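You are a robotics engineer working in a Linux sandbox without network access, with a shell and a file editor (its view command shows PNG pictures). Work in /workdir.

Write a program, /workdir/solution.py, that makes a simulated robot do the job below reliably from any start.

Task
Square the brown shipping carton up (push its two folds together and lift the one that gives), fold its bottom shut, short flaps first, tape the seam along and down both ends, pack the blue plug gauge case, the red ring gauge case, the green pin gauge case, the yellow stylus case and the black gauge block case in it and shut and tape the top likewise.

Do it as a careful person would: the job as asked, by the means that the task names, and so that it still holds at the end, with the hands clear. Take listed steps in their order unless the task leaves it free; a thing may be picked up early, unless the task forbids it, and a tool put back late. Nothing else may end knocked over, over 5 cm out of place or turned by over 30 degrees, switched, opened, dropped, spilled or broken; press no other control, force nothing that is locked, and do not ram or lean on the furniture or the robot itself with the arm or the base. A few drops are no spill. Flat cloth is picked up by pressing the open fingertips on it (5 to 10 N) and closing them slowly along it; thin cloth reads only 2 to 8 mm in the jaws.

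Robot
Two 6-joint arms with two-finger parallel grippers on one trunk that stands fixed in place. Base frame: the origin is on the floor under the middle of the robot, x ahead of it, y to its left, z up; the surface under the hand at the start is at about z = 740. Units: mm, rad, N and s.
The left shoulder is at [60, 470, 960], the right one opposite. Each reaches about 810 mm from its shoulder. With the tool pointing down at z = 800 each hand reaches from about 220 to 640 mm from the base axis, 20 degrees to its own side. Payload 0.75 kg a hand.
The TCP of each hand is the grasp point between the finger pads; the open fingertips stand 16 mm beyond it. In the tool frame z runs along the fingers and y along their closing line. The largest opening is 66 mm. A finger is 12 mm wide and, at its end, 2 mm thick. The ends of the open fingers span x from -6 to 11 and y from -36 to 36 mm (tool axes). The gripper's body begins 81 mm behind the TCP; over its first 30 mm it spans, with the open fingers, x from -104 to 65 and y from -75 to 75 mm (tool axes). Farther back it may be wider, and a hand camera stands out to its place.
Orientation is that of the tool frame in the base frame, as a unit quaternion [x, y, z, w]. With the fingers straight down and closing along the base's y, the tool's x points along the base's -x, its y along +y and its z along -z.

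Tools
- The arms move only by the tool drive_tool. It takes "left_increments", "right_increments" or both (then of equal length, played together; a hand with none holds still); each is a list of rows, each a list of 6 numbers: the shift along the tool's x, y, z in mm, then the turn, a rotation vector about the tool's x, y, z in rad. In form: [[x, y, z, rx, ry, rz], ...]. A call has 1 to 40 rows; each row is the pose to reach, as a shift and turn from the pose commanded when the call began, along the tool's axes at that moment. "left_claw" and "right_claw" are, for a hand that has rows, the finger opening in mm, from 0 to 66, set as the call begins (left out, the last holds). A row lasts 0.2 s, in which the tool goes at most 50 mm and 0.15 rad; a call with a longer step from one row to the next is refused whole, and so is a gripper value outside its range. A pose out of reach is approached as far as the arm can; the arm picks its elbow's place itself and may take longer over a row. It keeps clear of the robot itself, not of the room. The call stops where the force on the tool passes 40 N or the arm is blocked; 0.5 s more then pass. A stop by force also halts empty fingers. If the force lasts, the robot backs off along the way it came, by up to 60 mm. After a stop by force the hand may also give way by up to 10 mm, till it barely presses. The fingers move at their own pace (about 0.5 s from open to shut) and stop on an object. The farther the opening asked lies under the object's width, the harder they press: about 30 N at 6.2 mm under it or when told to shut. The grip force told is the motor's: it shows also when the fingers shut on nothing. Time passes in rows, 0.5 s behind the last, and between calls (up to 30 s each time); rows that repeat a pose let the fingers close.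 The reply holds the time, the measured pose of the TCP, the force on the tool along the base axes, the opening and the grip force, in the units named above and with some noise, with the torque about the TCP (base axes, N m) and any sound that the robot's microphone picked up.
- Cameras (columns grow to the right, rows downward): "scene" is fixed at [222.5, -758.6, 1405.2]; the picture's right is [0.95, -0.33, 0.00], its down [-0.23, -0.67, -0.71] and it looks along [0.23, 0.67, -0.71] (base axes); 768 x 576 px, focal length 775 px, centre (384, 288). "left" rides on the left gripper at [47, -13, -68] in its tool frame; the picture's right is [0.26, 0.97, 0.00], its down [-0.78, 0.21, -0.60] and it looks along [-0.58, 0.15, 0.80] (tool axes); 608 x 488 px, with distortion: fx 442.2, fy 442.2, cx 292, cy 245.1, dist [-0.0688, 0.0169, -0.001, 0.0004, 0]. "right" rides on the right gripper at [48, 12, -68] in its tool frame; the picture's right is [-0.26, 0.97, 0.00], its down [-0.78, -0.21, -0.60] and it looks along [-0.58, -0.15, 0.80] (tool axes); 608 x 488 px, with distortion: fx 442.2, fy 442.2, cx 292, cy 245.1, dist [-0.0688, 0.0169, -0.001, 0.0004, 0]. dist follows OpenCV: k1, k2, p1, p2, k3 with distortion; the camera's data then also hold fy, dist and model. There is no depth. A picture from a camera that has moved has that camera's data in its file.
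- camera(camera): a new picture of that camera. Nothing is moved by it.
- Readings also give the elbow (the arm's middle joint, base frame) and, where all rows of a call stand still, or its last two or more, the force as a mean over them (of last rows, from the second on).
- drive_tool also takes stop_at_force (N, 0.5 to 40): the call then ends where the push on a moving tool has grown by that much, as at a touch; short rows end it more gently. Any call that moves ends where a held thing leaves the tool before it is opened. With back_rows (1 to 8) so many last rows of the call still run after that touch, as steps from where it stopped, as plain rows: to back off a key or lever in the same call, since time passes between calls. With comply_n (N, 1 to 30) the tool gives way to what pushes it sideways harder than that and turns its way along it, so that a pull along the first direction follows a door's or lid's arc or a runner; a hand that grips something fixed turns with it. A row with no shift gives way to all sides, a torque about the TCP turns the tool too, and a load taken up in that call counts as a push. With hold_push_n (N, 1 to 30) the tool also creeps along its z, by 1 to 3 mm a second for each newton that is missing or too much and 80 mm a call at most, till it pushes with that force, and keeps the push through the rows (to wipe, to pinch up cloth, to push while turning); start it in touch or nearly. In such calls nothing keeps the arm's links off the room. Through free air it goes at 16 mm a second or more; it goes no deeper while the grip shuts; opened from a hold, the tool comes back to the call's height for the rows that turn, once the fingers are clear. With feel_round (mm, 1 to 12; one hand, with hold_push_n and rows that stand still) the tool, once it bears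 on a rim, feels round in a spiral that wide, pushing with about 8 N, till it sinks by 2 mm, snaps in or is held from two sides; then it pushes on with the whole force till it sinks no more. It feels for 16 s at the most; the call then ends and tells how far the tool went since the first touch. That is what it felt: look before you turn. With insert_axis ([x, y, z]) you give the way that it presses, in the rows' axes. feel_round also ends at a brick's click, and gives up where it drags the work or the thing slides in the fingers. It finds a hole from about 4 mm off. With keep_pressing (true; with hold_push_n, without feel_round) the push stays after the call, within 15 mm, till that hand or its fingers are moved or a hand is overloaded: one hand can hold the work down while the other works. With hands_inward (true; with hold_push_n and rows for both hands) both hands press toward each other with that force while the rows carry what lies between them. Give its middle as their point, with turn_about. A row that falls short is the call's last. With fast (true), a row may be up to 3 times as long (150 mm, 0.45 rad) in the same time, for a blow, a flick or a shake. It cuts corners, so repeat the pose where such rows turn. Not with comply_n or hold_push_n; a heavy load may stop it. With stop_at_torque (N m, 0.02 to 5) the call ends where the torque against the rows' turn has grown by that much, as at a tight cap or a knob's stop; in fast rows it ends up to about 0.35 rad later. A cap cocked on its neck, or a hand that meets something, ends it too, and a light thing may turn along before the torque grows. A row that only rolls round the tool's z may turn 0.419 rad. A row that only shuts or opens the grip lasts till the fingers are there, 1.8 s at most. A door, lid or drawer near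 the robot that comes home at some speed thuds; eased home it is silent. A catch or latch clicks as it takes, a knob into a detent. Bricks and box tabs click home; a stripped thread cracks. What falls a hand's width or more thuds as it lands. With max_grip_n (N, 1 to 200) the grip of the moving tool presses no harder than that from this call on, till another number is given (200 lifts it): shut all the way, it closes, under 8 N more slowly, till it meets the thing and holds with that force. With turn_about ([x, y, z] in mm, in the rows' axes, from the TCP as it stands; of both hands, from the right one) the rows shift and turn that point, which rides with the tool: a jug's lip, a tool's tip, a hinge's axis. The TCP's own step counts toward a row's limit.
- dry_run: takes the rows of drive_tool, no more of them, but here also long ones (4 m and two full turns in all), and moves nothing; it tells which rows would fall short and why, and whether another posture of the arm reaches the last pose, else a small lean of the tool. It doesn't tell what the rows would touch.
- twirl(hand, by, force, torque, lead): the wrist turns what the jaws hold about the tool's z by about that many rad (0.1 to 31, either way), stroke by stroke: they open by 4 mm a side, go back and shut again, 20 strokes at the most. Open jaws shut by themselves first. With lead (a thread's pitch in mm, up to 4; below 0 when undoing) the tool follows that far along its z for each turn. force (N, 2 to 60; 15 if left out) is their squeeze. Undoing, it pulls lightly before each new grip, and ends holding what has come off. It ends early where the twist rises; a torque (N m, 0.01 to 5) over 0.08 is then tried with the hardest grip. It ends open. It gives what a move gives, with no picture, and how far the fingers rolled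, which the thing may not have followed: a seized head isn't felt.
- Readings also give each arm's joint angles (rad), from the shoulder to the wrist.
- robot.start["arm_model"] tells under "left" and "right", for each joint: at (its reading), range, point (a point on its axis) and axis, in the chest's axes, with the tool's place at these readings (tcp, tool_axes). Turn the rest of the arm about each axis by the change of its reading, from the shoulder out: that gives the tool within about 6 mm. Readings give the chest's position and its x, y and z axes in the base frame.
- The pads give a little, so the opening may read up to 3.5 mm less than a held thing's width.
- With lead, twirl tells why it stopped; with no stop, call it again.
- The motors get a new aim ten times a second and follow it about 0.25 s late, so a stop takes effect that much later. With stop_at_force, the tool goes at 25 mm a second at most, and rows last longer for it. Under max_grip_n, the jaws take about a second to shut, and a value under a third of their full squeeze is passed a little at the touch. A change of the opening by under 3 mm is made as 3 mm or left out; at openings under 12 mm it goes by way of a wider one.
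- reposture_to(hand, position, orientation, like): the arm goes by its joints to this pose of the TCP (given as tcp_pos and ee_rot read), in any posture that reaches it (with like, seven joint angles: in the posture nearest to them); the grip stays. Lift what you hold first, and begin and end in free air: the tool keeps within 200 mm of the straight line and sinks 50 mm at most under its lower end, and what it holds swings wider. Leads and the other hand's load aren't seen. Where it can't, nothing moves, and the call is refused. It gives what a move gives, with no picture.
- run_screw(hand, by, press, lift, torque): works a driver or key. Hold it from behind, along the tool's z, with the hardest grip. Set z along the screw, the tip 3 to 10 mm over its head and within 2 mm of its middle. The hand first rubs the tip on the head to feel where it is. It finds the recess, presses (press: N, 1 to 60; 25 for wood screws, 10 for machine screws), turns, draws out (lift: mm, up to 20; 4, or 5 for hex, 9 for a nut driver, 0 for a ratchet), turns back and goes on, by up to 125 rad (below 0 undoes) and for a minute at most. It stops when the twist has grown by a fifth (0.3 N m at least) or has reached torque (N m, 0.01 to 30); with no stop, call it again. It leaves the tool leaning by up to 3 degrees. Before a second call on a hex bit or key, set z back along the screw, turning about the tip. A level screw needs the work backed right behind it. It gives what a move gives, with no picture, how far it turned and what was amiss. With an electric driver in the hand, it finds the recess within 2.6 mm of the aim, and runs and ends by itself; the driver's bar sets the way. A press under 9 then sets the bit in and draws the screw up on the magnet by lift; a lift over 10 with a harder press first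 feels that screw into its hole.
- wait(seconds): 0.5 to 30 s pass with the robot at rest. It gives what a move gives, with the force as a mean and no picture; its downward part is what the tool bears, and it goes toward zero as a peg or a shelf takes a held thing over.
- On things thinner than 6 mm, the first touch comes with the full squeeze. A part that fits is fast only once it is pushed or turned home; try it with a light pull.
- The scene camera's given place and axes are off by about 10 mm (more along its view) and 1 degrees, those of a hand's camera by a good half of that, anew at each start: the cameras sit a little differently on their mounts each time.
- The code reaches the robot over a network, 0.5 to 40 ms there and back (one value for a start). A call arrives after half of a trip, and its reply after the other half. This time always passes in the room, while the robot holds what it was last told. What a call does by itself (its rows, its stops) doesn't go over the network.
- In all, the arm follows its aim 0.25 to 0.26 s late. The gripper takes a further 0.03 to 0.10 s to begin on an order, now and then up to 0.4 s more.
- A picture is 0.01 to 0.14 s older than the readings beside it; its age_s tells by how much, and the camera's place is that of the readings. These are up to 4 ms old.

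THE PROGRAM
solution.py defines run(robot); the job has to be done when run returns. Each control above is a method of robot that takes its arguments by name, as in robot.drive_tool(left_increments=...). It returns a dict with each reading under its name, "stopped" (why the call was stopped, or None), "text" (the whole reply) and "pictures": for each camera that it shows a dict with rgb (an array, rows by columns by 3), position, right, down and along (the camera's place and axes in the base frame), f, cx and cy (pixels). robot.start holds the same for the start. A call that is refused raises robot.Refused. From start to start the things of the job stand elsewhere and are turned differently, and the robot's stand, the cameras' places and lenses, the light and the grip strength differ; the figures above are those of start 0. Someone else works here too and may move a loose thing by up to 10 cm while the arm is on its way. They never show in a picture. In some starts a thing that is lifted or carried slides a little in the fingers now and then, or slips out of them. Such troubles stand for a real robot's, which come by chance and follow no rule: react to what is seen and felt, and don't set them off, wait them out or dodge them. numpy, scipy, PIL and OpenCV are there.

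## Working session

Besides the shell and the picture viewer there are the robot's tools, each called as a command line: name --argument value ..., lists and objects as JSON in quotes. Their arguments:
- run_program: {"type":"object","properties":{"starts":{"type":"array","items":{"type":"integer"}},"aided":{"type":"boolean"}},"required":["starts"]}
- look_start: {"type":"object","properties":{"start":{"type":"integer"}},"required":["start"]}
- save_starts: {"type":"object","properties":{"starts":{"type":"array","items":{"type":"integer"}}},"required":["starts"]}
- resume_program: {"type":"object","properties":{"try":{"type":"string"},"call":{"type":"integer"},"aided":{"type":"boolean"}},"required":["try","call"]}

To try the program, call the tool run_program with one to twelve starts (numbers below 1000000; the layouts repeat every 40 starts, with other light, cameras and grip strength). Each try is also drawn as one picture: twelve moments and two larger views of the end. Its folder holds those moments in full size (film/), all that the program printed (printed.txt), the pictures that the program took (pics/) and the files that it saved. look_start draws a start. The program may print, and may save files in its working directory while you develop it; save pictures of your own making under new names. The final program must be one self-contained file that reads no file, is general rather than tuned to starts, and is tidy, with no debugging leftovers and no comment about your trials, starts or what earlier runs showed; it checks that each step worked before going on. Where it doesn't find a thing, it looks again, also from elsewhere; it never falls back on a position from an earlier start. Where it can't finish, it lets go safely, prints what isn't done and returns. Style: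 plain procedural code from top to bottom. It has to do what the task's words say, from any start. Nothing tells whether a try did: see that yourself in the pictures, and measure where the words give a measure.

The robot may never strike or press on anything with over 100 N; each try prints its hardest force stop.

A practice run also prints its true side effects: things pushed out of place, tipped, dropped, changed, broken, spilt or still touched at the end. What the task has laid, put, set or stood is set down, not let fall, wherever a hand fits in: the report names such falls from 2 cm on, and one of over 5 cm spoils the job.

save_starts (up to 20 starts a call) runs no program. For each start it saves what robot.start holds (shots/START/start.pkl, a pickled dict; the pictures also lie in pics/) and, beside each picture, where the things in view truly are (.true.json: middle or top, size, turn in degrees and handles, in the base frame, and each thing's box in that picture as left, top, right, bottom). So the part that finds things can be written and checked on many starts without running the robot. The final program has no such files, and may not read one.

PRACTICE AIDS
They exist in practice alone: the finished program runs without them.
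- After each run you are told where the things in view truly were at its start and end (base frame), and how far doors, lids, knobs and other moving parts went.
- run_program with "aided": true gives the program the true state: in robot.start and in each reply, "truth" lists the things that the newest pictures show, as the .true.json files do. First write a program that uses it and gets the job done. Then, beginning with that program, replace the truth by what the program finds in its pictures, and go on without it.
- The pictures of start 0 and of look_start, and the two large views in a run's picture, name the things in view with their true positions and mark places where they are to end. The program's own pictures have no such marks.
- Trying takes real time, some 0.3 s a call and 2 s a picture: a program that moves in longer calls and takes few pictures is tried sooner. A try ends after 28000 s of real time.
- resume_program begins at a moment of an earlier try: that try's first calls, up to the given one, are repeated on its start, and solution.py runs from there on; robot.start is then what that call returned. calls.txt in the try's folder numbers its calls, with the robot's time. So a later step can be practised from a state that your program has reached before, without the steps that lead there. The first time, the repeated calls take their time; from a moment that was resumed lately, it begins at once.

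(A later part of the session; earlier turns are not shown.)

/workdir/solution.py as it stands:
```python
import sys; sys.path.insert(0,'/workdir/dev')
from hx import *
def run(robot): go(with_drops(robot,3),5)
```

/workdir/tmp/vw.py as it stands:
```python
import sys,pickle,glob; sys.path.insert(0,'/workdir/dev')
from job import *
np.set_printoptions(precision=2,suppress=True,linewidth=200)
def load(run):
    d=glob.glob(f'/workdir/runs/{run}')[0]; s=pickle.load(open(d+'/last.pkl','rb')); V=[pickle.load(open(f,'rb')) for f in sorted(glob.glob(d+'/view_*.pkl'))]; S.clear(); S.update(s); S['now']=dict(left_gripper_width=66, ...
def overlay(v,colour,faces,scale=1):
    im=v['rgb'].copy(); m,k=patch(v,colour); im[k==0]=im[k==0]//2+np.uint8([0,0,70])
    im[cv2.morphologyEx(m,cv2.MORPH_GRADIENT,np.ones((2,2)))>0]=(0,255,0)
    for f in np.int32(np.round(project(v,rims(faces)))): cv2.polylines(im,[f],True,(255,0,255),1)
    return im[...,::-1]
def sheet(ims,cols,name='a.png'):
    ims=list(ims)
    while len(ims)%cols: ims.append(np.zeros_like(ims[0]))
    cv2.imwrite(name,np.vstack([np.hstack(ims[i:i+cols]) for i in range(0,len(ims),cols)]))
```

```bash
cd /workdir; F='s/\| .* M\[/ M[/'; sed -n '/^#157/,/^#178/p' runs/071_start524/trace.txt | sed -E "$F" | cut -c1-190; echo; for d in runs/06[78]_* runs/07[01]_*; do echo -n "$(basename $d) "; grep -E "^#[0-9]+ (approach<)?stand_up" $d/trace.txt | sed -n '1p;5p' | sed -E 's/.*\| //' | tr '\n' '>' ; echo; done | cut -c1-150
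```

```text
#157 hang_gun<tape_up r[374 -435 909] e[-1 1 -1] F[4 1 1] w23    M[378 -163 871] y-2 t0,90 roller[373 -466 916] sw23 rock6 rel[302 6 -7]
#159 measure_gun<hang_gun r[374 -437 908] e[0 -1 -2] F[-4 1 -9] w23    M[378 -164 871] y-2 t-0,90 roller[387 -455 915] sw24 rock6 rel[291 19 -8]
#161 measure_gun<hang_gun r[374 -435 909] e[-1 1 -1] F[-6 0 -9] w23    M[378 -164 871] y-2 t-0,90 roller[380 -419 917] sw24 rock5 rel[256 11 -7]
   . 162 held [25 245 2 5 0] 0.95 [-34 320 201] roller[380 -419 917] sw24 rock5 rel[256 11 -7]
   . 166 locate flaps [389 -159] [-1 88 90 90 90 90] q0.92  M[378 -163 871] y-2 t0,90
   . 166 seam 0.19899909 -0.5 -0.29
#168 approach<strip l[331 -88 930] e[1 0 7] F[-2 1 21] w0    M[380 -163 871] y-2 t-0,90 roller[380 -419 918] sw24 rock5 rel[255 10 -6]
#169 strip<tape_up r[380 -342 992] e[-14 -363 104] F[4 -3 0] w22    M[380 -163 871] y-2 t0,90 roller[371 -370 984] sw24 rock6 rel[206 -1 60]
#170 strip<tape_up r[393 23 886] e[-1 2 -2] F[-5 -7 -10] w22    M[380 -163 871] y-2 t0,90 roller[387 -7 883] sw24 rock6 rel[-156 2 -40]
#171 listen<strip r[388 -121 930] e[5 175 15] F[3 4 9] w23  rip, rip, rip, rip  M[379 -164 871] y-2 t0,90 roller[391 -111 935] sw22 rock-4 rel[-53 10 12]
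#172 listen<strip r[385 -262 920] e[1 33 5] F[2 2 7] w23  rip  M[379 -164 871] y-2 t0,90 roller[389 -251 935] sw21 rock-6 rel[87 13 11]
#173 listen<strip r[386 -293 918] e[3 2 4] F[-3 3 1] w23  snap  M[379 -164 871] y-2 t0,90 roller[387 -282 934] sw21 rock-5 rel[118 12 10]
#174 listen<strip r[390 -274 901] e[6 -3 1] F[0 -14 3] w23  rip  M[384 -161 871] y-1 t0,90 roller[392 -295 872] sw21 rock7 rel[134 10 -52]
#175 listen<strip r[387 -267 887] e[3 -8 -1] F[-1 -9 -4] w23  snap  M[384 -161 871] y-0 t0,90 roller[389 -299 870] sw21 rock7 rel[139 6 -54]
#176 strip<tape_up r[387 -427 913] e[2 1 3] F[1 0 -1] w23    M[383 -161 871] y-0 t0,90 roller[387 -458 913] sw22 rock6 rel[297 5 -10]
#177 strip<tape_up l[332 -86 971] e[2 1 -2] F[0 0 -2] w0    M[382 -161 871] y-0 t0,90 roller[387 -455 912] sw22 rock5 rel[294 7 -12]
   . 177 heard rip, rip, rip, ripripsnap | rip | snap
  !!  Trouble('the tape does not stick all along') ['tape_up:502', 'strip:439', 'check:29']
#179 draw_back<recover r[388 -428 1061] e[1 0 -1] F[-6 0 -15] w22    M[382 -161 871] y-0 t0,90 roller[384 -457 1061] sw23 rock6 rel[296 4 138]
#181 draw_back<recover l[332 -87 974] e[0 0 0] F[0 -2 1] w12    M[382 -161 871] y-0 t0,90 roller[384 -457 1062] sw23 rock6 rel[296 4 139]
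#182 draw_back<recover l[302 -56 1150] e[-1 0 -1] F[-1 4 -4] w12    M[382 -161 871] y-0 t0,90 roller[385 -454 1062] sw22 rock5 rel[293 5 138]
   . 183 lay [-75 -45] 24 14.94
#184 lay_gun<set_down r[647 -646 772] e[2 -5 7] F[11 -3 -1] w22    M[382 -161 871] y-0 t-0,90 roller[636 -671 775] sw23 rock4 rel[508 258 -149]
#185 lay_gun<set_down r[406 -589 820] e[15 -3 56] F[1 -1 2] w22    M[382 -161 871] y-0 t-0,90 roller[623 -654 770] sw-64 rock1 rel[491 245 -154]
#186 lay_gun<set_down r[393 -587 764] e[1 -1 0] F[2 -1 2] w22    M[382 -161 871] y-0 t-0,90 roller[616 -650 767] sw-78 rock0 rel[487 238 -157]
#187 release_gun<lay_gun r[390 -586 762] e[-2 -1 -2] F[1 -1 3] w50    M[382 -161 871] y-0 t-0,90 
#188 release_gun<lay_gun r[383 -587 853] e[0 -2 0] F[-2 1 -3] w50    M[382 -161 871] y-0 t-0,90 
   . 194 locate flaps [390 -154] [1 88 90 90 89 90] q0.90  M[382 -161 871] y-0 t-0,90
   . 194 seam 0.06465286 1.0 -0.29
   . 196 gun [496 -580 -5] [90 99] [480 -585 769] y-6
   . 196 gun room 28.57
   . 198 again [-3 0 0] 0.86
#199 grip_gun<take_gun r[397 -589 763] e[-2 0 0] F[2 -1 2] w54    M[382 -161 871] y-0 t-0,90 
#200 grip_gun<take_gun r[397 -590 762] e[-2 -1 -1] F[2 -1 6] w22    M[382 -161 871] y-0 t-0,90 
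#203 take_gun<tape_up r[397 -590 771] e[-74 5 -282] F[0 -1 -1] w22 DROPPED on purpose   M[382 -161 871] y-0 t-0,90 roller[612 -650 769] sw-80 rock1 rel[487 234 -155]
  !!  Trouble('DROPPED on purpose') ['tape_up:497', 'take_gun:404', 'move:223', 'play:194']
#206 draw_back<recover r[386 -590 967] e[-2 -1 -3] F[0 0 -8] w22    M[382 -161 871] y-0 t0,90 roller[516 -641 787] sw-31 rock1 rel[480 137 -136]
#208 draw_back<recover l[369 74 1088] e[0 0 0] F[0 0 0] w66    M[382 -161 871] y-0 t0,90 roller[516 -641 788] sw-31 rock0 rel[480 137 -135]
#209 draw_back<recover l[372 124 1246] e[1 0 -2] F[-2 2 -4] w66    M[382 -161 871] y-0 t-0,90 roller[517 -641 790] sw-31 rock0 rel[479 138 -133]
   . 210 lay [-75 -45] 24 14.94
#211 lay_gun<set_down r[645 -610 1008] e[-1 -1 3] F[10 -2 -1] w22    M[382 -161 871] y-0 t-0,90 roller[770 -667 826] sw-15 rock1 rel[503 392 -97]
#212 lay_gun<set_down r[406 -588 821] e[14 -3 57] F[1 0 2] w22    M[382 -161 871] y-0 t-0,90 roller[615 -648 770] sw-66 rock0 rel[485 237 -154]
#213 lay_gun<set_down r[395 -587 770] e[3 -2 6] F[-2 0 14] w22    M[382 -161 871] y-0 t-0,90 roller[610 -647 775] sw-81 rock-0 rel[484 232 -149]
#214 release_gun<lay_gun r[391 -586 763] e[-1 -1 -1] F[1 0 2] w50    M[382 -161 871] y-0 t-0,90 
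#215 release_gun<lay_gun r[382 -586 852] e[-1 -1 -1] F[-2 1 -4] w50    M[382 -161 871] y-0 t-0,90 
   . 221 locate flaps [390 -154] [1 87 90 90 89 90] q0.87  M[382 -161 871] y-0 t-0,90
   . 221 seam 0.061692037 1.0 -0.29
   . 223 gun [491 -578 -4] [93 97] [475 -583 769] y-5
   . 223 gun room 27.93
   . 225 again [-4 0 0] 0.85
#226 grip_gun<take_gun r[393 -590 763] e[-1 -1 0] F[2 0 2] w54    M[382 -161 871] y-0 t-0,90 
#227 grip_gun<take_gun r[393 -590 762] e[-1 -1 -1] F[-1 1 6] w22    M[382 -161 871] y-0 t-0,90 
#228 take_gun<tape_up r[465 -594 1040] e[-1 0 -13] F[0 0 -9] w22    M[382 -161 871] y-0 t-0,90 roller[589 -643 854] sw-27 rock1 rel[481 210 -70]
#229 take_gun<tape_up r[465 -593 1048] e[-1 1 -5] F[-1 0 -8] w22    M[382 -161 871] y-0 t-0,90 roller[589 -643 862] sw-27 rock1 rel[481 210 -62]
#230 hang_gun<tape_up r[395 -424 909] e[-2 0 -1] F[5 1 0] w22    M[382 -161 871] y-0 t0,90 roller[529 -442 963] sw21 rock2 rel[280 150 39]
#232 measure_gun<hang_gun r[396 -425 909] e[0 -1 -1] F[-5 2 -10] w22    M[382 -161 871] y-0 t-0,90 roller[401 -423 915] sw22 rock1 rel[262 21 -8]
#236 measure_gun<hang_gun r[399 -422 912] e[3 2 2] F[-2 1 -3] w0 DROPPED on purpose   M[387 -156 871] y0 t-0,90 gun unseen
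  !!  Trouble('DROPPED on purpose') ['tape_up:498', 'hang_gun:413', 'measure_gun:389', 'move:223', 'play:194']
#239 draw_back<recover r[390 -415 1157] e[-1 0 0] F[-1 0 -3] w12    M[387 -156 871] y0 t-0,90 
#240 draw_back<recover r[377 -434 1281] e[0 -1 -1] F[-5 2 -10] w12    M[387 -156 871] y0 t-0,90 
#242 draw_back<recover l[366 -184 1201] e[0 0 1] F[0 -3 1] w66    M[387 -156 871] y0 t-0,90 
#243 draw_back<recover l[359 -134 1279] e[0 0 -3] F[-6 8 -4] w66    M[387 -156 871] y0 t-0,90 
   . 249 locate flaps [396 -149] [2 88 90 90 89 90] q0.91  M[387 -156 871] y0 t-0,90
   . 249 seam 0.06162242 1.0 0.29
   . 263 fallen q0.00  | c[368 -396 1059] h[378 -419 1151] yaw85 tilt86 old
   . 265 fallen q0.41 c[520 27 853] h[571 75 797] z[44 -84 -32] | c[368 -396 1059] h[378 -419 1151] yaw85 tilt86 old
   . 267 fallen q0.19 c[518 29 844] h[571 78 790] z[45 -84 -31] | c[368 -396 1059] h[378 -419 1151] yaw85 tilt86 old
   . 269 fallen q0.03 c[488 28 792] h[563 74 771] z[24 -70 -67] | c[368 -396 1059] h[378 -419 1151] yaw85 tilt86 old
   . 271 fallen q0.01 c[488 27 793] h[563 73 771] z[23 -70 -68] | c[368 -396 1059] h[378 -419 1151] yaw85 tilt86 old
   . 273 fallen q0.02 c[487 29 794] h[563 73 772] z[20 -68 -70] | c[368 -396 1059] h[378 -419 1151] yaw85 tilt86 old
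   . 277 fallen q0.00  | c[368 -396 1059] h[378 -419 1151] yaw85 tilt86 old
   . 279 fallen q0.16 c[486 103 850] h[558 98 795] z[25 -88 41] | c[368 -396 1059] h[378 -419 1151] yaw85 tilt86 old
   . 281 fallen q0.11 c[485 103 849] h[556 97 793] z[24 -89 40] | c[368 -396 1059] h[378 -419 1151] yaw85 tilt86 old
   . 283 fallen q0.11 c[502 89 866] h[560 93 797] z[11 -99 3] | c[368 -396 1059] h[378 -419 1151] yaw85 tilt86 old
   . 285 fallen q0.06 c[491 118 844] h[559 93 790] z[-53 -79 -30] | c[368 -396 1059] h[378 -419 1151] yaw85 tilt86 old
   . 287 fallen q-0.00 c[498 89 863] h[558 93 796] z[10 -99 4] | c[368 -396 1059] h[378 -419 1151] yaw85 tilt86 old
   . 291 fallen q0.00  | c[368 -396 1059] h[378 -419 1151] yaw85 tilt86 old
   . 293 fallen q0.07 c[524 112 883] h[556 109 798] z[92 21 34] | c[368 -396 1059] h[378 -419 1151] yaw85 tilt86 old
   . 295 fallen q-0.02 c[531 112 886] h[557 107 800] z[87 42 24] | c[368 -396 1059] h[378 -419 1151] yaw85 tilt86 old
   . 297 fallen q0.00 c[683 400 1111] h[685 356 1032] z[56 72 -40] | c[368 -396 1059] h[378 -419 1151] yaw85 tilt86 old
   . 299 fallen q-0.06 c[528 113 884] h[557 107 799] z[89 35 28] | c[368 -396 1059] h[378 -419 1151] yaw85 tilt86 old
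   . 301 fallen q-0.03 c[516 167 832] h[563 105 785] z[-72 -2 -69] | c[368 -396 1059] h[378 -419 1151] yaw85 tilt86 old
  !!  Trouble('the tape gun is not to be seen') ['tape_up:497', 'take_gun:401', 'grip_gun:170', 'locate_gun:104', 'seek_gun:126']
#303 draw_back<recover r[322 -12 1043] e[0 0 0] F[0 1 -1] w66    M[387 -156 871] y0 t0,90 
#304 draw_back<recover r[322 -11 1191] e[0 0 -2] F[-4 -9 -8] w66    M[387 -156 871] y0 t0,90 
#306 draw_back<recover l[400 215 978] e[0 0 0] F[2 -1 0] w66    M[387 -156 871] y0 t0,90 
#307 draw_back<recover l[396 242 1168] e[1 0 -2] F[-5 3 -5] w66    M[387 -156 871] y0 t0,90 
   . 313 locate flaps [397 -151] [1 89 90 90 89 90] q0.94  M[387 -156 871] y0 t-0,90
   . 313 seam 0.060887974 0.0 0.86
   . 315 gun None [0 0] [368 -396 1059] y85 old
   . 317 gun None [0 0] [368 -396 1059] y85 old
   . 321 fallen q0.00  | c[368 -396 1059] h[378 -419 1151] yaw85 tilt86 old
   . 323 fallen q0.34 c[503 142 844] h[563 102 790] z[-60 -79 -10] | c[368 -396 1059] h[378 -419 1151] yaw85 tilt86 old
   . 325 fallen q0.13 c[463 171 997] h[493 150 914] z[79 61 12] | c[368 -396 1059] h[378 -419 1151] yaw85 tilt86 old
   . 327 fallen q0.08 c[453 185 1021] h[481 161 938] z[78 62 8] | c[368 -396 1059] h[378 -419 1151] yaw85 tilt86 old
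   . 329 fallen q-0.00 c[528 112 885] h[556 107 799] z[89 36 27] | c[368 -396 1059] h[378 -419 1151] yaw85 tilt86 old
   . 331 fallen q-0.06 c[488 22 831] h[551 76 794] z[65 -76 2] | c[368 -396 1059] h[378 -419 1151] yaw85 tilt86 old
   . 337 fallen q0.00  | c[368 -396 1059] h[378 -419 1151] yaw85 tilt86 old
   . 339 fallen q0.14 c[505 76 875] h[553 97 802] z[84 -13 52] | c[368 -396 1059] h[378 -419 1151] yaw85 tilt86 old
   . 341 fallen q0.14 c[597 207 965] h[599 168 883] z[47 -79 39] | c[368 -396 1059] h[378 -419 1151] yaw85 tilt86 old
   . 343 fallen q0.06 c[509 71 869] h[563 86 797] z[5 -98 -17] | c[368 -396 1059] h[378 -419 1151] yaw85 tilt86 old
   . 345 fallen q0.12 c[509 68 869] h[563 85 797] z[11 -98 -14] | c[368 -396 1059] h[378 -419 1151] yaw85 tilt86 old
   . 347 fallen q0.07 c[509 68 869] h[562 85 798] z[13 -98 -15] | c[368 -396 1059] h[378 -419 1151] yaw85 tilt86 old
   . 351 fallen q0.00  | c[368 -396 1059] h[378 -419 1151] yaw85 tilt86 old
   . 353 fallen q0.08 c[506 123 866] h[554 87 799] z[-79 7 -61] | c[368 -396 1059] h[378 -419 1151] yaw85 tilt86 old
   . 355 fallen q0.19 c[506 123 866] h[554 88 798] z[-79 6 -60] | c[368 -396 1059] h[378 -419 1151] yaw85 tilt86 old
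   . 357 fallen q0.03 c[505 123 867] h[554 88 799] z[-79 7 -61] | c[368 -396 1059] h[378 -419 1151] yaw85 tilt86 old
   . 359 fallen q-0.05 c[505 122 867] h[554 87 799] z[-79 7 -60] | c[368 -396 1059] h[378 -419 1151] yaw85 tilt86 old
   . 361 fallen q0.03 c[505 122 868] h[554 86 801] z[-79 7 -61] | c[368 -396 1059] h[378 -419 1151] yaw85 tilt86 old
   . 367 fallen q0.00  | c[368 -396 1059] h[378 -419 1151] yaw85 tilt86 old
   . 369 fallen q0.00  | c[368 -396 1059] h[378 -419 1151] yaw85 tilt86 old
   . 371 fallen q0.00  | c[368 -396 1059] h[378 -419 1151] yaw85 tilt86 old
   . 373 fallen q0.00  | c[368 -396 1059] h[378 -419 1151] yaw85 tilt86 old
   . 375 fallen q0.00  | c[368 -396 1059] h[378 -419 1151] yaw85 tilt86 old
   . 377 fallen q0.01 c[246 29 1067] h[258 45 978] z[98 -15 11] | c[368 -396 1059] h[378 -419 1151] yaw85 tilt86 old
  !!  Trouble('the tape gun is not to be seen') ['tape_up:497', 'take_gun:401', 'grip_gun:170', 'locate_gun:104', 'seek_gun:126']
#383 draw_back<recover r[512 -431 1131] e[0 -1 0] F[2 -1 2] w66    M[387 -156 871] y0 t-0,90 
#384 draw_back<recover r[508 -434 1196] e[1 0 0] F[-10 0 -8] w66    M[387 -156 871] y0 t-0,90 
#386 draw_back<recover l[635 292 964] e[0 0 0] F[-1 0 -1] w66    M[387 -156 871] y0 t-0,90 
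#387 draw_back<recover l[620 326 1080] e[0 1 1] F[-8 0 -4] w66    M[387 -156 871] y0 t0,90 
   . 393 locate flaps [396 -149] [2 87 90 90 89 90] q0.92  M[387 -156 871] y0 t-0,90
   . 393 seam 0.06144066 1.0 0.0
GAVE UP

067_start118 LW=93 M[400 -110 823] y-1 t-0,0 >LW=83 M[386 -153 871] y0 t-0,90 >
067_start202 LW=93 M[373 -73 823] y-5 t-0,0 >LW=80 M[367 -148 871] y-1 t-0,90 >
067_start247 LW=93 M[448 -217 823] y9 t-0,0 >LW=91 M[403 -186 871] y-1 t-0,90 >
067_start307 
067_start333 LW=93 M[351 -233 823] y-4 t-0,0 >LW=91 M[372 -168 871] y0 t-0,90 >
067_start385 LW=93 M[349 -217 823] y-6 t-0,0 >LW=91 M[381 -167 871] y-0 t0,90 >
067_start400 LW=93 M[340 -184 823] y0 t-0,0 >LW=91 M[391 -159 871] y-0 t-0,90 >
067_start451 LW=93 M[389 -152 823] y1 t-0,-0 >LW=88 M[385 -163 871] y-0 t-0,90 >
068_start118 LW=93 M[399 -102 823] y-1 t-0,0 >LW=82 M[384 -152 871] y-0 t-0,90 >
068_start202 LW=93 M[357 -51 823] y-5 t-0,0 >LW=77 M[367 -129 871] y-0 t-0,90 >
068_start247 LW=92 M[415 -216 824] y10 t0,0 >LW=90 M[404 -185 871] y-1 t0,90 >
068_start307 
068_start333 LW=93 M[349 -230 823] y-3 t-0,0 >LW=91 M[372 -167 871] y0 t-0,90 >
068_start385 LW=93 M[352 -198 823] y-9 t-0,0 >LW=91 M[383 -165 871] y-1 t0,90 >
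068_start400 LW=93 M[340 -179 823] y2 t-0,-0 >LW=89 M[389 -172 871] y1 t-0,90 >
068_start483 LW=93 M[375 -139 823] y-6 t-0,-0 >LW=87 M[383 -155 871] y-0 t0,90 >
070_start118 LW=93 M[412 -96 823] y-1 t-0,0 >LW=83 M[385 -152 871] y0 t-0,90 >
070_start247 LW=88 M[432 -217 824] y9 t0,0 >LW=87 M[403 -188 871] y-0 t0,90 >
070_start307 
070_start400 LW=93 M[338 -183 823] y1 t-0,-0 >LW=91 M[387 -159 871] y1 t-0,90 >
070_start54 LW=93 M[469 -139 823] y2 t-0,0 >LW=87 M[387 -159 871] y0 t-0,90 >
070_start57 LW=93 M[389 -168 823] y5 t-0,0 >LW=90 M[389 -161 871] y-1 t0,90 >
070_start60 LW=93 M[370 -210 823] y-7 t-0,-0 >LW=91 M[384 -180 871] y1 t-0,90 >
070_start61 LW=93 M[355 -204 823] y7 t-0,0 >LW=91 M[397 -180 871] y2 t0,90 >
071_start507 LW=93 M[311 -10 823] y2 t0,0 >FBF=-9 LW=71 M[356 -134 871] y-1 t-0,90 >
071_start524 LW=93 M[472 -189 823] y18 t-0,0 >LW=92 M[378 -172 871] y1 t-0,90 >
071_start531 LW=93 M[389 -153 823] y1 t-0,0 >LW=83 M[397 -154 871] y-2 t-0,90 >
071_start556 LW=93 M[415 -154 823] y-1 t-0,-0 >LW=89 M[383 -160 871] y-0 t-0,90 >
```

```bash
cd /workdir/tmp; cat > v10.py <<'E'
from vw import *
V=load('071_start531'); V={v['n']:v for v in V}
sheet([cv2.resize(V[n]['rgb'][...,::-1],None,fx=.75,fy=.75) for n in (172,174,176,178,180,182,184,186)],4)
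E
python3 v10.py
```

```text
(no output)
```

View /workdir/tmp/a.png

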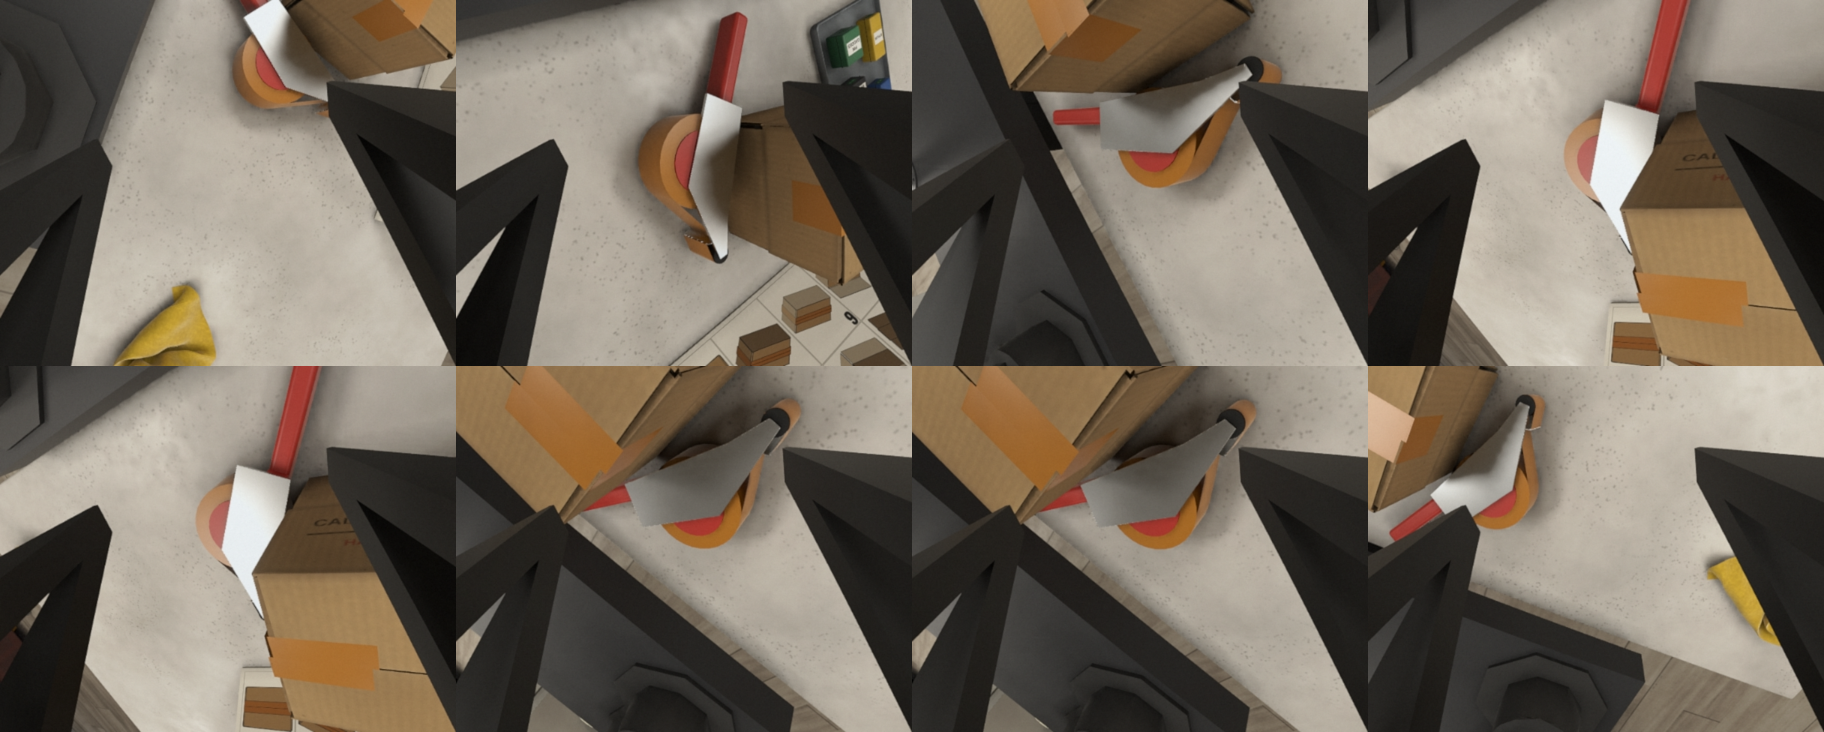

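```bash
cd /workdir; ls; wc -l dev/*.py; cat z.sh; cat t.sh; cat build.py
```

```text
build.py
dev
last.sh
old
pics
pr.sh
runs
shots
solution.py
start0
t.sh
tmp
x.sh
y.sh
z.sh
   108 dev/aid.py
    19 dev/cam.py
     6 dev/head.py
   116 dev/hx.py
   824 dev/job.py
    47 dev/kin.py
   141 dev/lib.py
   349 dev/mo.py
    22 dev/off.py
   391 dev/see.py
   327 dev/ways.py
  2350 total
#!/bin/bash
# z.sh last [run call]  : writes the development solution.py
echo "import sys; sys.path.insert(0,'/workdir/dev')
from hx import *
def run(robot): go(robot,$1${2:+,('$2',$3)})" > /workdir/solution.py
#!/bin/bash
# t.sh run-prefix [grep pattern] [width]
for d in /workdir/runs/$1*; do echo "--- $(basename $d)"; grep -E "${2:-.}" $d/trace.txt | cut -c1-${3:-210}; done
"""joins the development modules into the one file"""
import re,sys
text='\n'.join(open(f'/workdir/dev/{m}.py').read() for m in('mo','see','ways','job'))
lines=[l for l in text.split('\n') if not re.match(r"\s*(dbg\(|dbg_carton\(|dbg_gun\(|S\['dbg'\] =)",l)]
imports=sorted({l for l in lines if re.match(r'(import|from) ',l) and not l.endswith('import *')},key=lambda l:(l.split()[1]!='contextlib',l.startswith('from'),l))
body='\n'.join(l for l in lines if not re.match(r'(import|from) ',l)).strip('\n')
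body=re.sub(r'\n{4,}','\n\n\n',body)
head='''"""Squares up a carton, folds and tapes its bottom, packs five gauge cases, and folds and tapes its top.

The parts, in this order: the arms (model, motion, free ways); seeing (calibration, colours, fitting shapes);
the ways of the hands for each piece of the work and the room they need; the steps of the job.
Lengths are in mm. The figures x of a thing are its place (x, y) on the table and its turn.
"""
'''
out=head+imports[0]+'\n\n'+'\n'.join(imports[1:])+'\n\n'+body+'\n'
assert 'dbg' not in out
open(sys.argv[1] if len(sys.argv)>1 else '/workdir/solution.py','w').write(out); compile(out,'s','exec')
```

```bash
cd /workdir; cat dev/mo.py
```

```text
import numpy as np
from scipy.spatial.transform import Rotation

X, Y, Z = np.eye(3)
rad = np.radians
HANDS = ('left', 'right')
SIDE = {'left': -1.0, 'right': 1.0}
SHOULDER = {'left': np.array([60., 470., 960.]), 'right': np.array([60., -470., 960.])}
UPPER, FORE, WRIST = np.hypot(60, 300), 300., 199.8
BEND = np.arctan2(60, 300)
LIMITS = np.array([[-3.0, 3.0], [-1.77, 1.19], [0.1, 3.05], [-3.0, 3.0], [0.2, 2.16], [-3.0, 3.0]])
FLANGE = np.array([[0, 0, 1.], [0, 1, 0], [-1, 0, 0]])
STIFFNESS = np.array([165., 200., 330., 70., 130., 16.])
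SAG = np.array([0, 0.0027, 0.0014, 0.007, 0.004, 0])
FRICTION = np.array([0.003, 0.0072, 0.0075, 0.003, 0.004, 0.003])
GEARING = np.array([0.0003, 0.0015, 0.0002, 0.0005, 0.0005, 0])
HAND_BALLS = [[0, -55, -92, 26], [0, 55, -92, 26], [0, 0, -95, 36], [60, -15, -68, 16], [60, 15, -68, 16], [60, 0, -90, 28],
              [-55, 0, -117, 33], [-88, 0, -117, 33], [0, 0, -145, 42], [0, 0, -200, 48]]
PIVOT = np.array([0, 0, 11.5])
S = {}


class Trouble(Exception):
    pass


def check(fine, complaint):
    if not fine:
        raise Trouble(complaint)


def unit(v):
    v = np.asarray(v, float)
    return v / np.linalg.norm(v)


def mat(r):
    return Rotation.from_rotvec(r).as_matrix()


def rot(axis, angle):
    x, y, z = unit(axis)
    K = np.array([[0, -z, y], [z, 0, -x], [-y, x, 0]])
    return np.eye(3) + np.sin(angle) * K + (1 - np.cos(angle)) * K @ K


def rotvec(R):
    return Rotation.from_matrix(R).as_rotvec()


def frame(z, x):
    z = unit(z)
    x = unit(np.asarray(x, float) - np.dot(x, z) * z)
    return np.column_stack([x, np.cross(z, x), z])


def chain(hand, q):
    s, (foot, G) = SIDE[hand], S[hand]['foot']
    A = G @ rot(Z, s * q[0])
    elbow = foot + A @ rot(Y, q[1]) @ [60., 0, 300.]
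    B = A @ rot(Y, q[1] + q[2] - np.pi / 2)
    wrist = elbow + B[:, 0] * FORE
    C = B @ rot(X, s * q[3])
    D = C @ rot(Y, q[4])
    R = D @ rot(X, s * q[5]) @ FLANGE
    points = np.array([foot, foot, elbow, wrist, wrist, wrist])
    axes = np.array([s * G[:, 2], A[:, 1], A[:, 1], s * B[:, 0], C[:, 1], s * D[:, 0]])
    return wrist + R[:, 2] * WRIST, R, points, axes


def fk(hand, q):
    return chain(hand, q)[:2]


def ik(hand, p, R):
    s, (foot, G) = SIDE[hand], S[hand]['foot']
    w = (np.asarray(p) - R[:, 2] * WRIST - foot) @ G
    d = min(np.linalg.norm(w), UPPER + FORE - 0.001)
    q1 = np.arctan2(w[1], w[0])
    q2 = np.arctan2(np.hypot(w[0], w[1]), w[2]) - np.arccos((UPPER**2 + d * d - FORE**2) / (2 * UPPER * d)) - BEND
    q3 = np.pi - np.arccos((UPPER**2 + FORE**2 - d * d) / (2 * UPPER * FORE)) + BEND
    M = (G @ rot(Z, q1) @ rot(Y, q2 + q3 - np.pi / 2)).T @ R @ FLANGE.T
    return np.array([s * q1, q2, q3, s * np.arctan2(M[1, 0], -M[2, 0]), np.arccos(np.clip(M[0, 0], -1, 1)),
                     s * np.arctan2(M[0, 1], M[0, 2])])


def spare_reach(hand, p, R):
    return UPPER + FORE - 2 - np.linalg.norm(p - R[:, 2] * WRIST - S[hand]['foot'][0])


def margin(hand, p, R):
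    """How many mm of reach an arm has to spare in a pose; 0.01 rad to a joint's limit counts as 1 mm."""
    q = ik(hand, p, R) - S[hand]['offset']
    return min(100 * (q - LIMITS[:, 0]).min(), 100 * (LIMITS[:, 1] - q).min(), spare_reach(hand, p, R))


def reachable(hand, p, R, push=(0, 0, 0)):
    """This pose, leaned a few degrees about the tip if the arm falls short of it."""
    tip = p + R @ S[hand]['tip']
    for _ in range(24):
        if spare_reach(hand, p, R) < 0:
            R = rot(np.cross(p - R[:, 2] * WRIST - tip, SHOULDER[hand] - tip), rad(0.5)) @ R
        elif margin(hand, p, R) < -2:
            R = max((rot(axis, rad(0.5)) @ R for axis in (X, Y, Z, -X, -Y, -Z)), key=lambda R: margin(hand, tip - R @ S[hand]['tip'], R))
        else:
            break
        p = tip - R @ S[hand]['tip']
    return p, R, np.asarray(push, float)


def torques(points, axes, at, force):
    return np.sum(np.cross((at - points) / 1000, force) * axes, axis=1)


def weight_torques(hand, q):
    p, R, points, axes = chain(hand, q)
    g = torques(points, axes, points[3] + 100 * R[:, 2], 9.8 * Z)
    g[:3] += torques(points, axes, (points[2] + points[3]) / 2, 7.8 * Z)[:3]
    g[:2] += torques(points, axes, (points[0] + points[2]) / 2, 9.8 * Z)[:2]
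    return g


def call(name, **arguments):
    try:
        reply = getattr(S['robot'], name)(**arguments)
    except S['robot'].Refused as refusal:
        raise Trouble(str(refusal))
    S['now'].update(reply)
    S['heard'] += str(reply.get('heard', ''))
    return reply


def width(hand):
    return S['now'][hand + '_gripper_width']


def reading(hand):
    return np.array(S['now'][hand + '_tcp_pos'], float), Rotation.from_quat(S['now'][hand + '_ee_rot']).as_matrix()


def joints(hand):
    (p, R), (foot, G) = reading(hand), S[hand]['foot']
    return ik(hand, foot + G @ (p - SHOULDER[hand]), G @ R) + S[hand]['offset']


def pose(hand):
    return fk(hand, joints(hand))


def goal(hand):
    return fk(hand, S[hand]['q'])


def restart(hand):
    """Commands the arm to stay where it is, so that its commanded pose is known again."""
    S[hand].update(q=joints(hand), slip=np.zeros(6), trim=np.zeros(6))
    p, R = S[hand]['sent'] = command(hand, S[hand]['q'], np.zeros(3))
    call('reposture_to', hand=hand, position=p.tolist(), orientation=Rotation.from_matrix(R).as_quat().tolist(),
         like=list(S['now'][hand + '_joint angles']))


def command(hand, q, push):
    """The pose to send so that the soft, rubbing joints come to q while the tool pushes with this force."""
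    arm = S[hand]
    arm['slip'] = np.clip(arm['slip'] + (q - arm['q']) / 0.004, -1, 1)
    arm['q'], arm['push'] = q, push
    p, R, points, axes = chain(hand, q)
    load = torques(points, axes, p + R @ arm['tip'], push) + torques(points, axes, p + R @ arm['load'][1], arm['load'][0] * Z)
    g = weight_torques(hand, q)
    give = load / STIFFNESS + SAG * g + (FRICTION + GEARING * np.abs(g + load)) * arm['slip']
    (p, R), (foot, G) = fk(hand, q - arm['offset'] + give + arm['trim']), arm['foot']
    return SHOULDER[hand] + (p - foot) @ G, G.T @ R


def play(tracks, **options):
    """tracks: for each hand a list of (joint angles, push), one for each row."""
    poses = {h: [S[h]['sent']] for h in tracks}
    for row in zip(*tracks.values()):
        steps = {h: (*poses[h][-1], *command(h, *aim)) for h, aim in zip(tracks, row)}
        n = int(max(max(np.linalg.norm(p1 - p0) / 48, np.linalg.norm(rotvec(R1 @ R0.T)) / 0.145) for p0, R0, p1, R1 in steps.values())) + 1
        for h, (p0, R0, p1, R1) in steps.items():
            poses[h] += [(p0 + t * (p1 - p0), mat(t * rotvec(R1 @ R0.T)) @ R0) for t in np.arange(1, n + 1) / n]
    for first in range(1, len(poses[h]), 40):
        arguments = dict(options)
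        for hand, way in poses.items():
            p0, R0 = way[first - 1]
            arguments[hand + '_increments'] = [np.r_[R0.T @ (p - p0), rotvec(R0.T @ R)].tolist() for p, R in way[first:first + 40]]
            S[hand]['sent'] = way[first:first + 40][-1]
        reply = call('drive_tool', **arguments)
        stopped = reply['stopped'] or next((key for key in reply if 'out of reach' in key), None)
        if stopped:
            for hand in tracks:
                restart(hand)
            raise Trouble(stopped)


def move(left=None, right=None, speed=25., turn=0.1, hold=0, by_joints=False, **options):
    """Takes the hands through lists of (position, axes) or (position, axes, push)."""
    ways = {h: [(*goal(h), S[h]['push'])] + [reachable(h, *pose) for pose in way] for h, way in (('left', left), ('right', right)) if way}
    if any(spare_reach(h, *pose[:2]) < -2 for h in ways for pose in ways[h]):
        raise Trouble('an arm does not reach that far')
    tracks = {h: [] for h in ways}
    for i in range(len(next(iter(ways.values()))) - 1):
        def between(h, t):
            (p0, R0, f0), (p1, R1, f1) = ways[h][i:i + 2]
            if by_joints:
                return (1 - t) * ik(h, p0, R0) + t * ik(h, p1, R1), f0 + t * (f1 - f0)
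            return ik(h, p0 + t * (p1 - p0), mat(t * rotvec(R1 @ R0.T)) @ R0), f0 + t * (f1 - f0)
        need = 0
        for h in ways:
            P = [fk(h, between(h, t)[0]) for t in np.linspace(0, 1, 7)]
            need = max(need, np.linalg.norm(ways[h][i + 1][2] - ways[h][i][2]) / 6,
                       *[6 * max(np.linalg.norm(b[0] - a[0]) / speed, np.linalg.norm(rotvec(b[1] @ a[1].T)) / turn) for a, b in zip(P, P[1:])])
        n = int(need) + 1
        for h in ways:
            tracks[h] += [between(h, (j + 1) / n) for j in range(n)]
    for h, track in tracks.items():
        Q = np.array([q for q, _ in track])
        within = np.clip(Q, *(LIMITS + [-0.03, 0.02]).T + S[h]['offset'])
        check(max(map(length, Q, within)) < 25 and np.abs(np.diff([S[h]['q'], *Q], axis=0)).max() < 1, f'the {h} arm cannot go there')
        track[:] = [(q, push) for q, (_, push) in zip(within, track)]
        track += track[-1:] * hold
    play(tracks, **options)


def settle(*hands, within=2.5):
    for _ in range(3):
        off = [h for h in hands if np.linalg.norm(np.subtract(*[p + R @ S[h]['tip'] for p, R in (pose(h), goal(h))])) > within]
        if not off:
            return
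        for h in off:
            miss = S[h]['q'] - joints(h)
            short = miss * S[h]['slip'] > 0
            S[h]['trim'] = S[h]['trim'] + np.clip(miss, -0.02, 0.02) * np.where(short, 1, 0.5)
            S[h]['slip'] = np.where(np.abs(miss) > 0.002, np.sign(miss), S[h]['slip'])
        play({h: [(S[h]['q'], S[h]['push'])] for h in off})


def balls(hand, q, opening, held=()):
    """Spheres (x, y, z, radius) that wrap the hand, its load and the forearm."""
    p, R, points, _ = chain(hand, q)
    local = np.array([[2, s * (opening / 2 + out), z, r] for s in (-1, 1) for out, z, r in ((2, 8, 9), (8, -20, 17), (12, -50, 22))]
                     + HAND_BALLS + list(held), float)
    forearm = [np.r_[points[3] + t * (points[2] - points[3]), 45] for t in (0.25, 0.5, 0.75, 1)]
    return np.vstack([np.c_[p + local[:, :3] @ R.T, local[:, 3]], forearm])


def distances(points, skip=()):
    """From each point to each of the boxes that wrap the known things."""
    boxes = [box for name, boxes in S['things'].items() if name not in skip for box in boxes]
    centres, axes, halves = (np.array(column) for column in zip(*boxes))
    d = np.abs(np.einsum('nbi,bij->nbj', points[:, None] - centres, axes)) - halves
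    return np.linalg.norm(np.maximum(d, 0), axis=2) + np.minimum(d.max(axis=2), 0)


def gaps(hand, q, opening):
    """From each sphere of an arm to each sphere of the other arm and to each known thing."""
    B, other = balls(hand, q, opening, S[hand]['held']), S['other arm']
    return np.hstack([np.linalg.norm(B[:, None, :3] - other[:, :3], axis=2) - other[:, 3], distances(B[:, :3])]) - B[:, 3:]


def mind_other(hand):
    other = HANDS[hand == 'left']
    S['other arm'] = balls(other, S[other]['q'], width(other), S[other]['held'])


def room(ways, opening=66, skip=('carton', 'table')):
    """Yields how many mm the arms have to spare along these ways."""
    poses = [(hand, *pose[:2]) for hand, way in ways.items() for pose in way]
    for hand, p, R in poses:
        yield margin(hand, p, R)
    for hand, p, R in poses:
        B = balls(hand, ik(hand, p, R), opening)
        yield (distances(B[:, :3], skip) - B[:, 3:]).min()


def choose(options, rooms, enough=15, slack=0):
    """Of (cost, option) pairs the option that is best by its least room minus its cost; None if all lack more room than the slack."""
    best, chosen = -np.inf, None
    for cost, option in sorted(options, key=lambda pair: pair[0]):
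        least = enough
        if least - cost <= best:
            break
        for spare in rooms(option):
            least = min(least, spare)
            if least < -slack or least - cost <= best:
                break
        else:
            best, chosen = least - cost, option
    return chosen


def length(a, b):
    """About how many mm an arm sweeps between two postures."""
    return np.abs((b - a) * [450, 450, 350, 120, 220, 90]).sum()


def travel(hand, to, opening=None, **options):
    """Takes one hand to a pose round everything that is known to stand in the way."""
    mind_other(hand)
    S[hand]['trim'] = np.zeros(6)
    if opening is not None:
        options[hand + '_claw'] = opening
    first, last, opening = S[hand]['q'], ik(hand, *reachable(hand, *to)[:2]), max(width(hand), opening or 0)
    need = np.minimum(np.minimum(gaps(hand, first, opening), gaps(hand, last, opening)) - 4, 25)

    def free(a, b):
        steps = np.linspace(0, 1, int(length(a, b) / 30) + 3)[1:]
        return all((gaps(hand, a + t * (b - a), opening) >= need).all() for t in steps[np.argsort(np.abs(steps - 0.5))])

    rng = np.random.default_rng(0)
    nodes, ways = [first], [[]]
    ends, backs = [last], [[last]]
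    way = [last] if free(first, last) else None
    for spread in np.repeat([0.15, 0.3, 0.5, 0.8], 4):
        if way:
            break
        tries = first + rng.uniform(-0.1, 1.1, (25, 1)) * (last - first) + rng.normal(size=(25, 6)) * spread - [0, spread / 2, 0, 0, 0, 0]
        for q in sorted(np.clip(tries, LIMITS[:, 0] + [0.1, 0.1, 0.4, 0.1, 0.1, 0.1], LIMITS[:, 1] - 0.1), key=lambda q: length(first, q) + length(q, last)):
            if (gaps(hand, q, opening) < need).any():
                continue
            i, j = (next((k for k in np.argsort([length(n, q) for n in tree])[:3] if free(tree[k], q)), None) for tree in (nodes, ends))
            if i is not None and j is not None:
                way = ways[i] + [q] + backs[j]
                break
            if i is not None:
                nodes.append(q), ways.append(ways[i] + [q])
            if j is not None:
                ends.append(q), backs.append([q] + backs[j])
    if not way:
        raise Trouble(f'no free way for the {hand} arm')
    move(**{hand: [fk(hand, q) for q in way]}, by_joints=True, **{'speed': 40, 'turn': 0.14, **options})


def trust(hand, errors):
    """Takes on the errors of the joint readings (6), of the camera's mount (3 + 3) and of the arm's foot (3 + 2)."""
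    S[hand].update(offset=errors[:6], mount=(errors[6:9], mat(errors[9:12])), foot=(SHOULDER[hand] + errors[12:15], mat([*errors[15:], 0])))


def carry(hand, tip=(2, 0, 16), load=(0, PIVOT), held=(), undo=None):
    """Notes a hand's working point, the weight and middle of its load, the spheres that wrap this, and how to set it down again."""
    S[hand].update(tip=np.array(tip, float), load=load, held=list(held), undo=undo)


def begin(robot):
    S.update(robot=robot, now=dict(robot.start), things=dict(shoulders=[(at - 60 * Z, np.eye(3), np.array([50, 50, 110])) for at in SHOULDER.values()]), heard='', tries=0, left={}, right={})
    for hand in HANDS:
        carry(hand)
        trust(hand, np.zeros(17))
```

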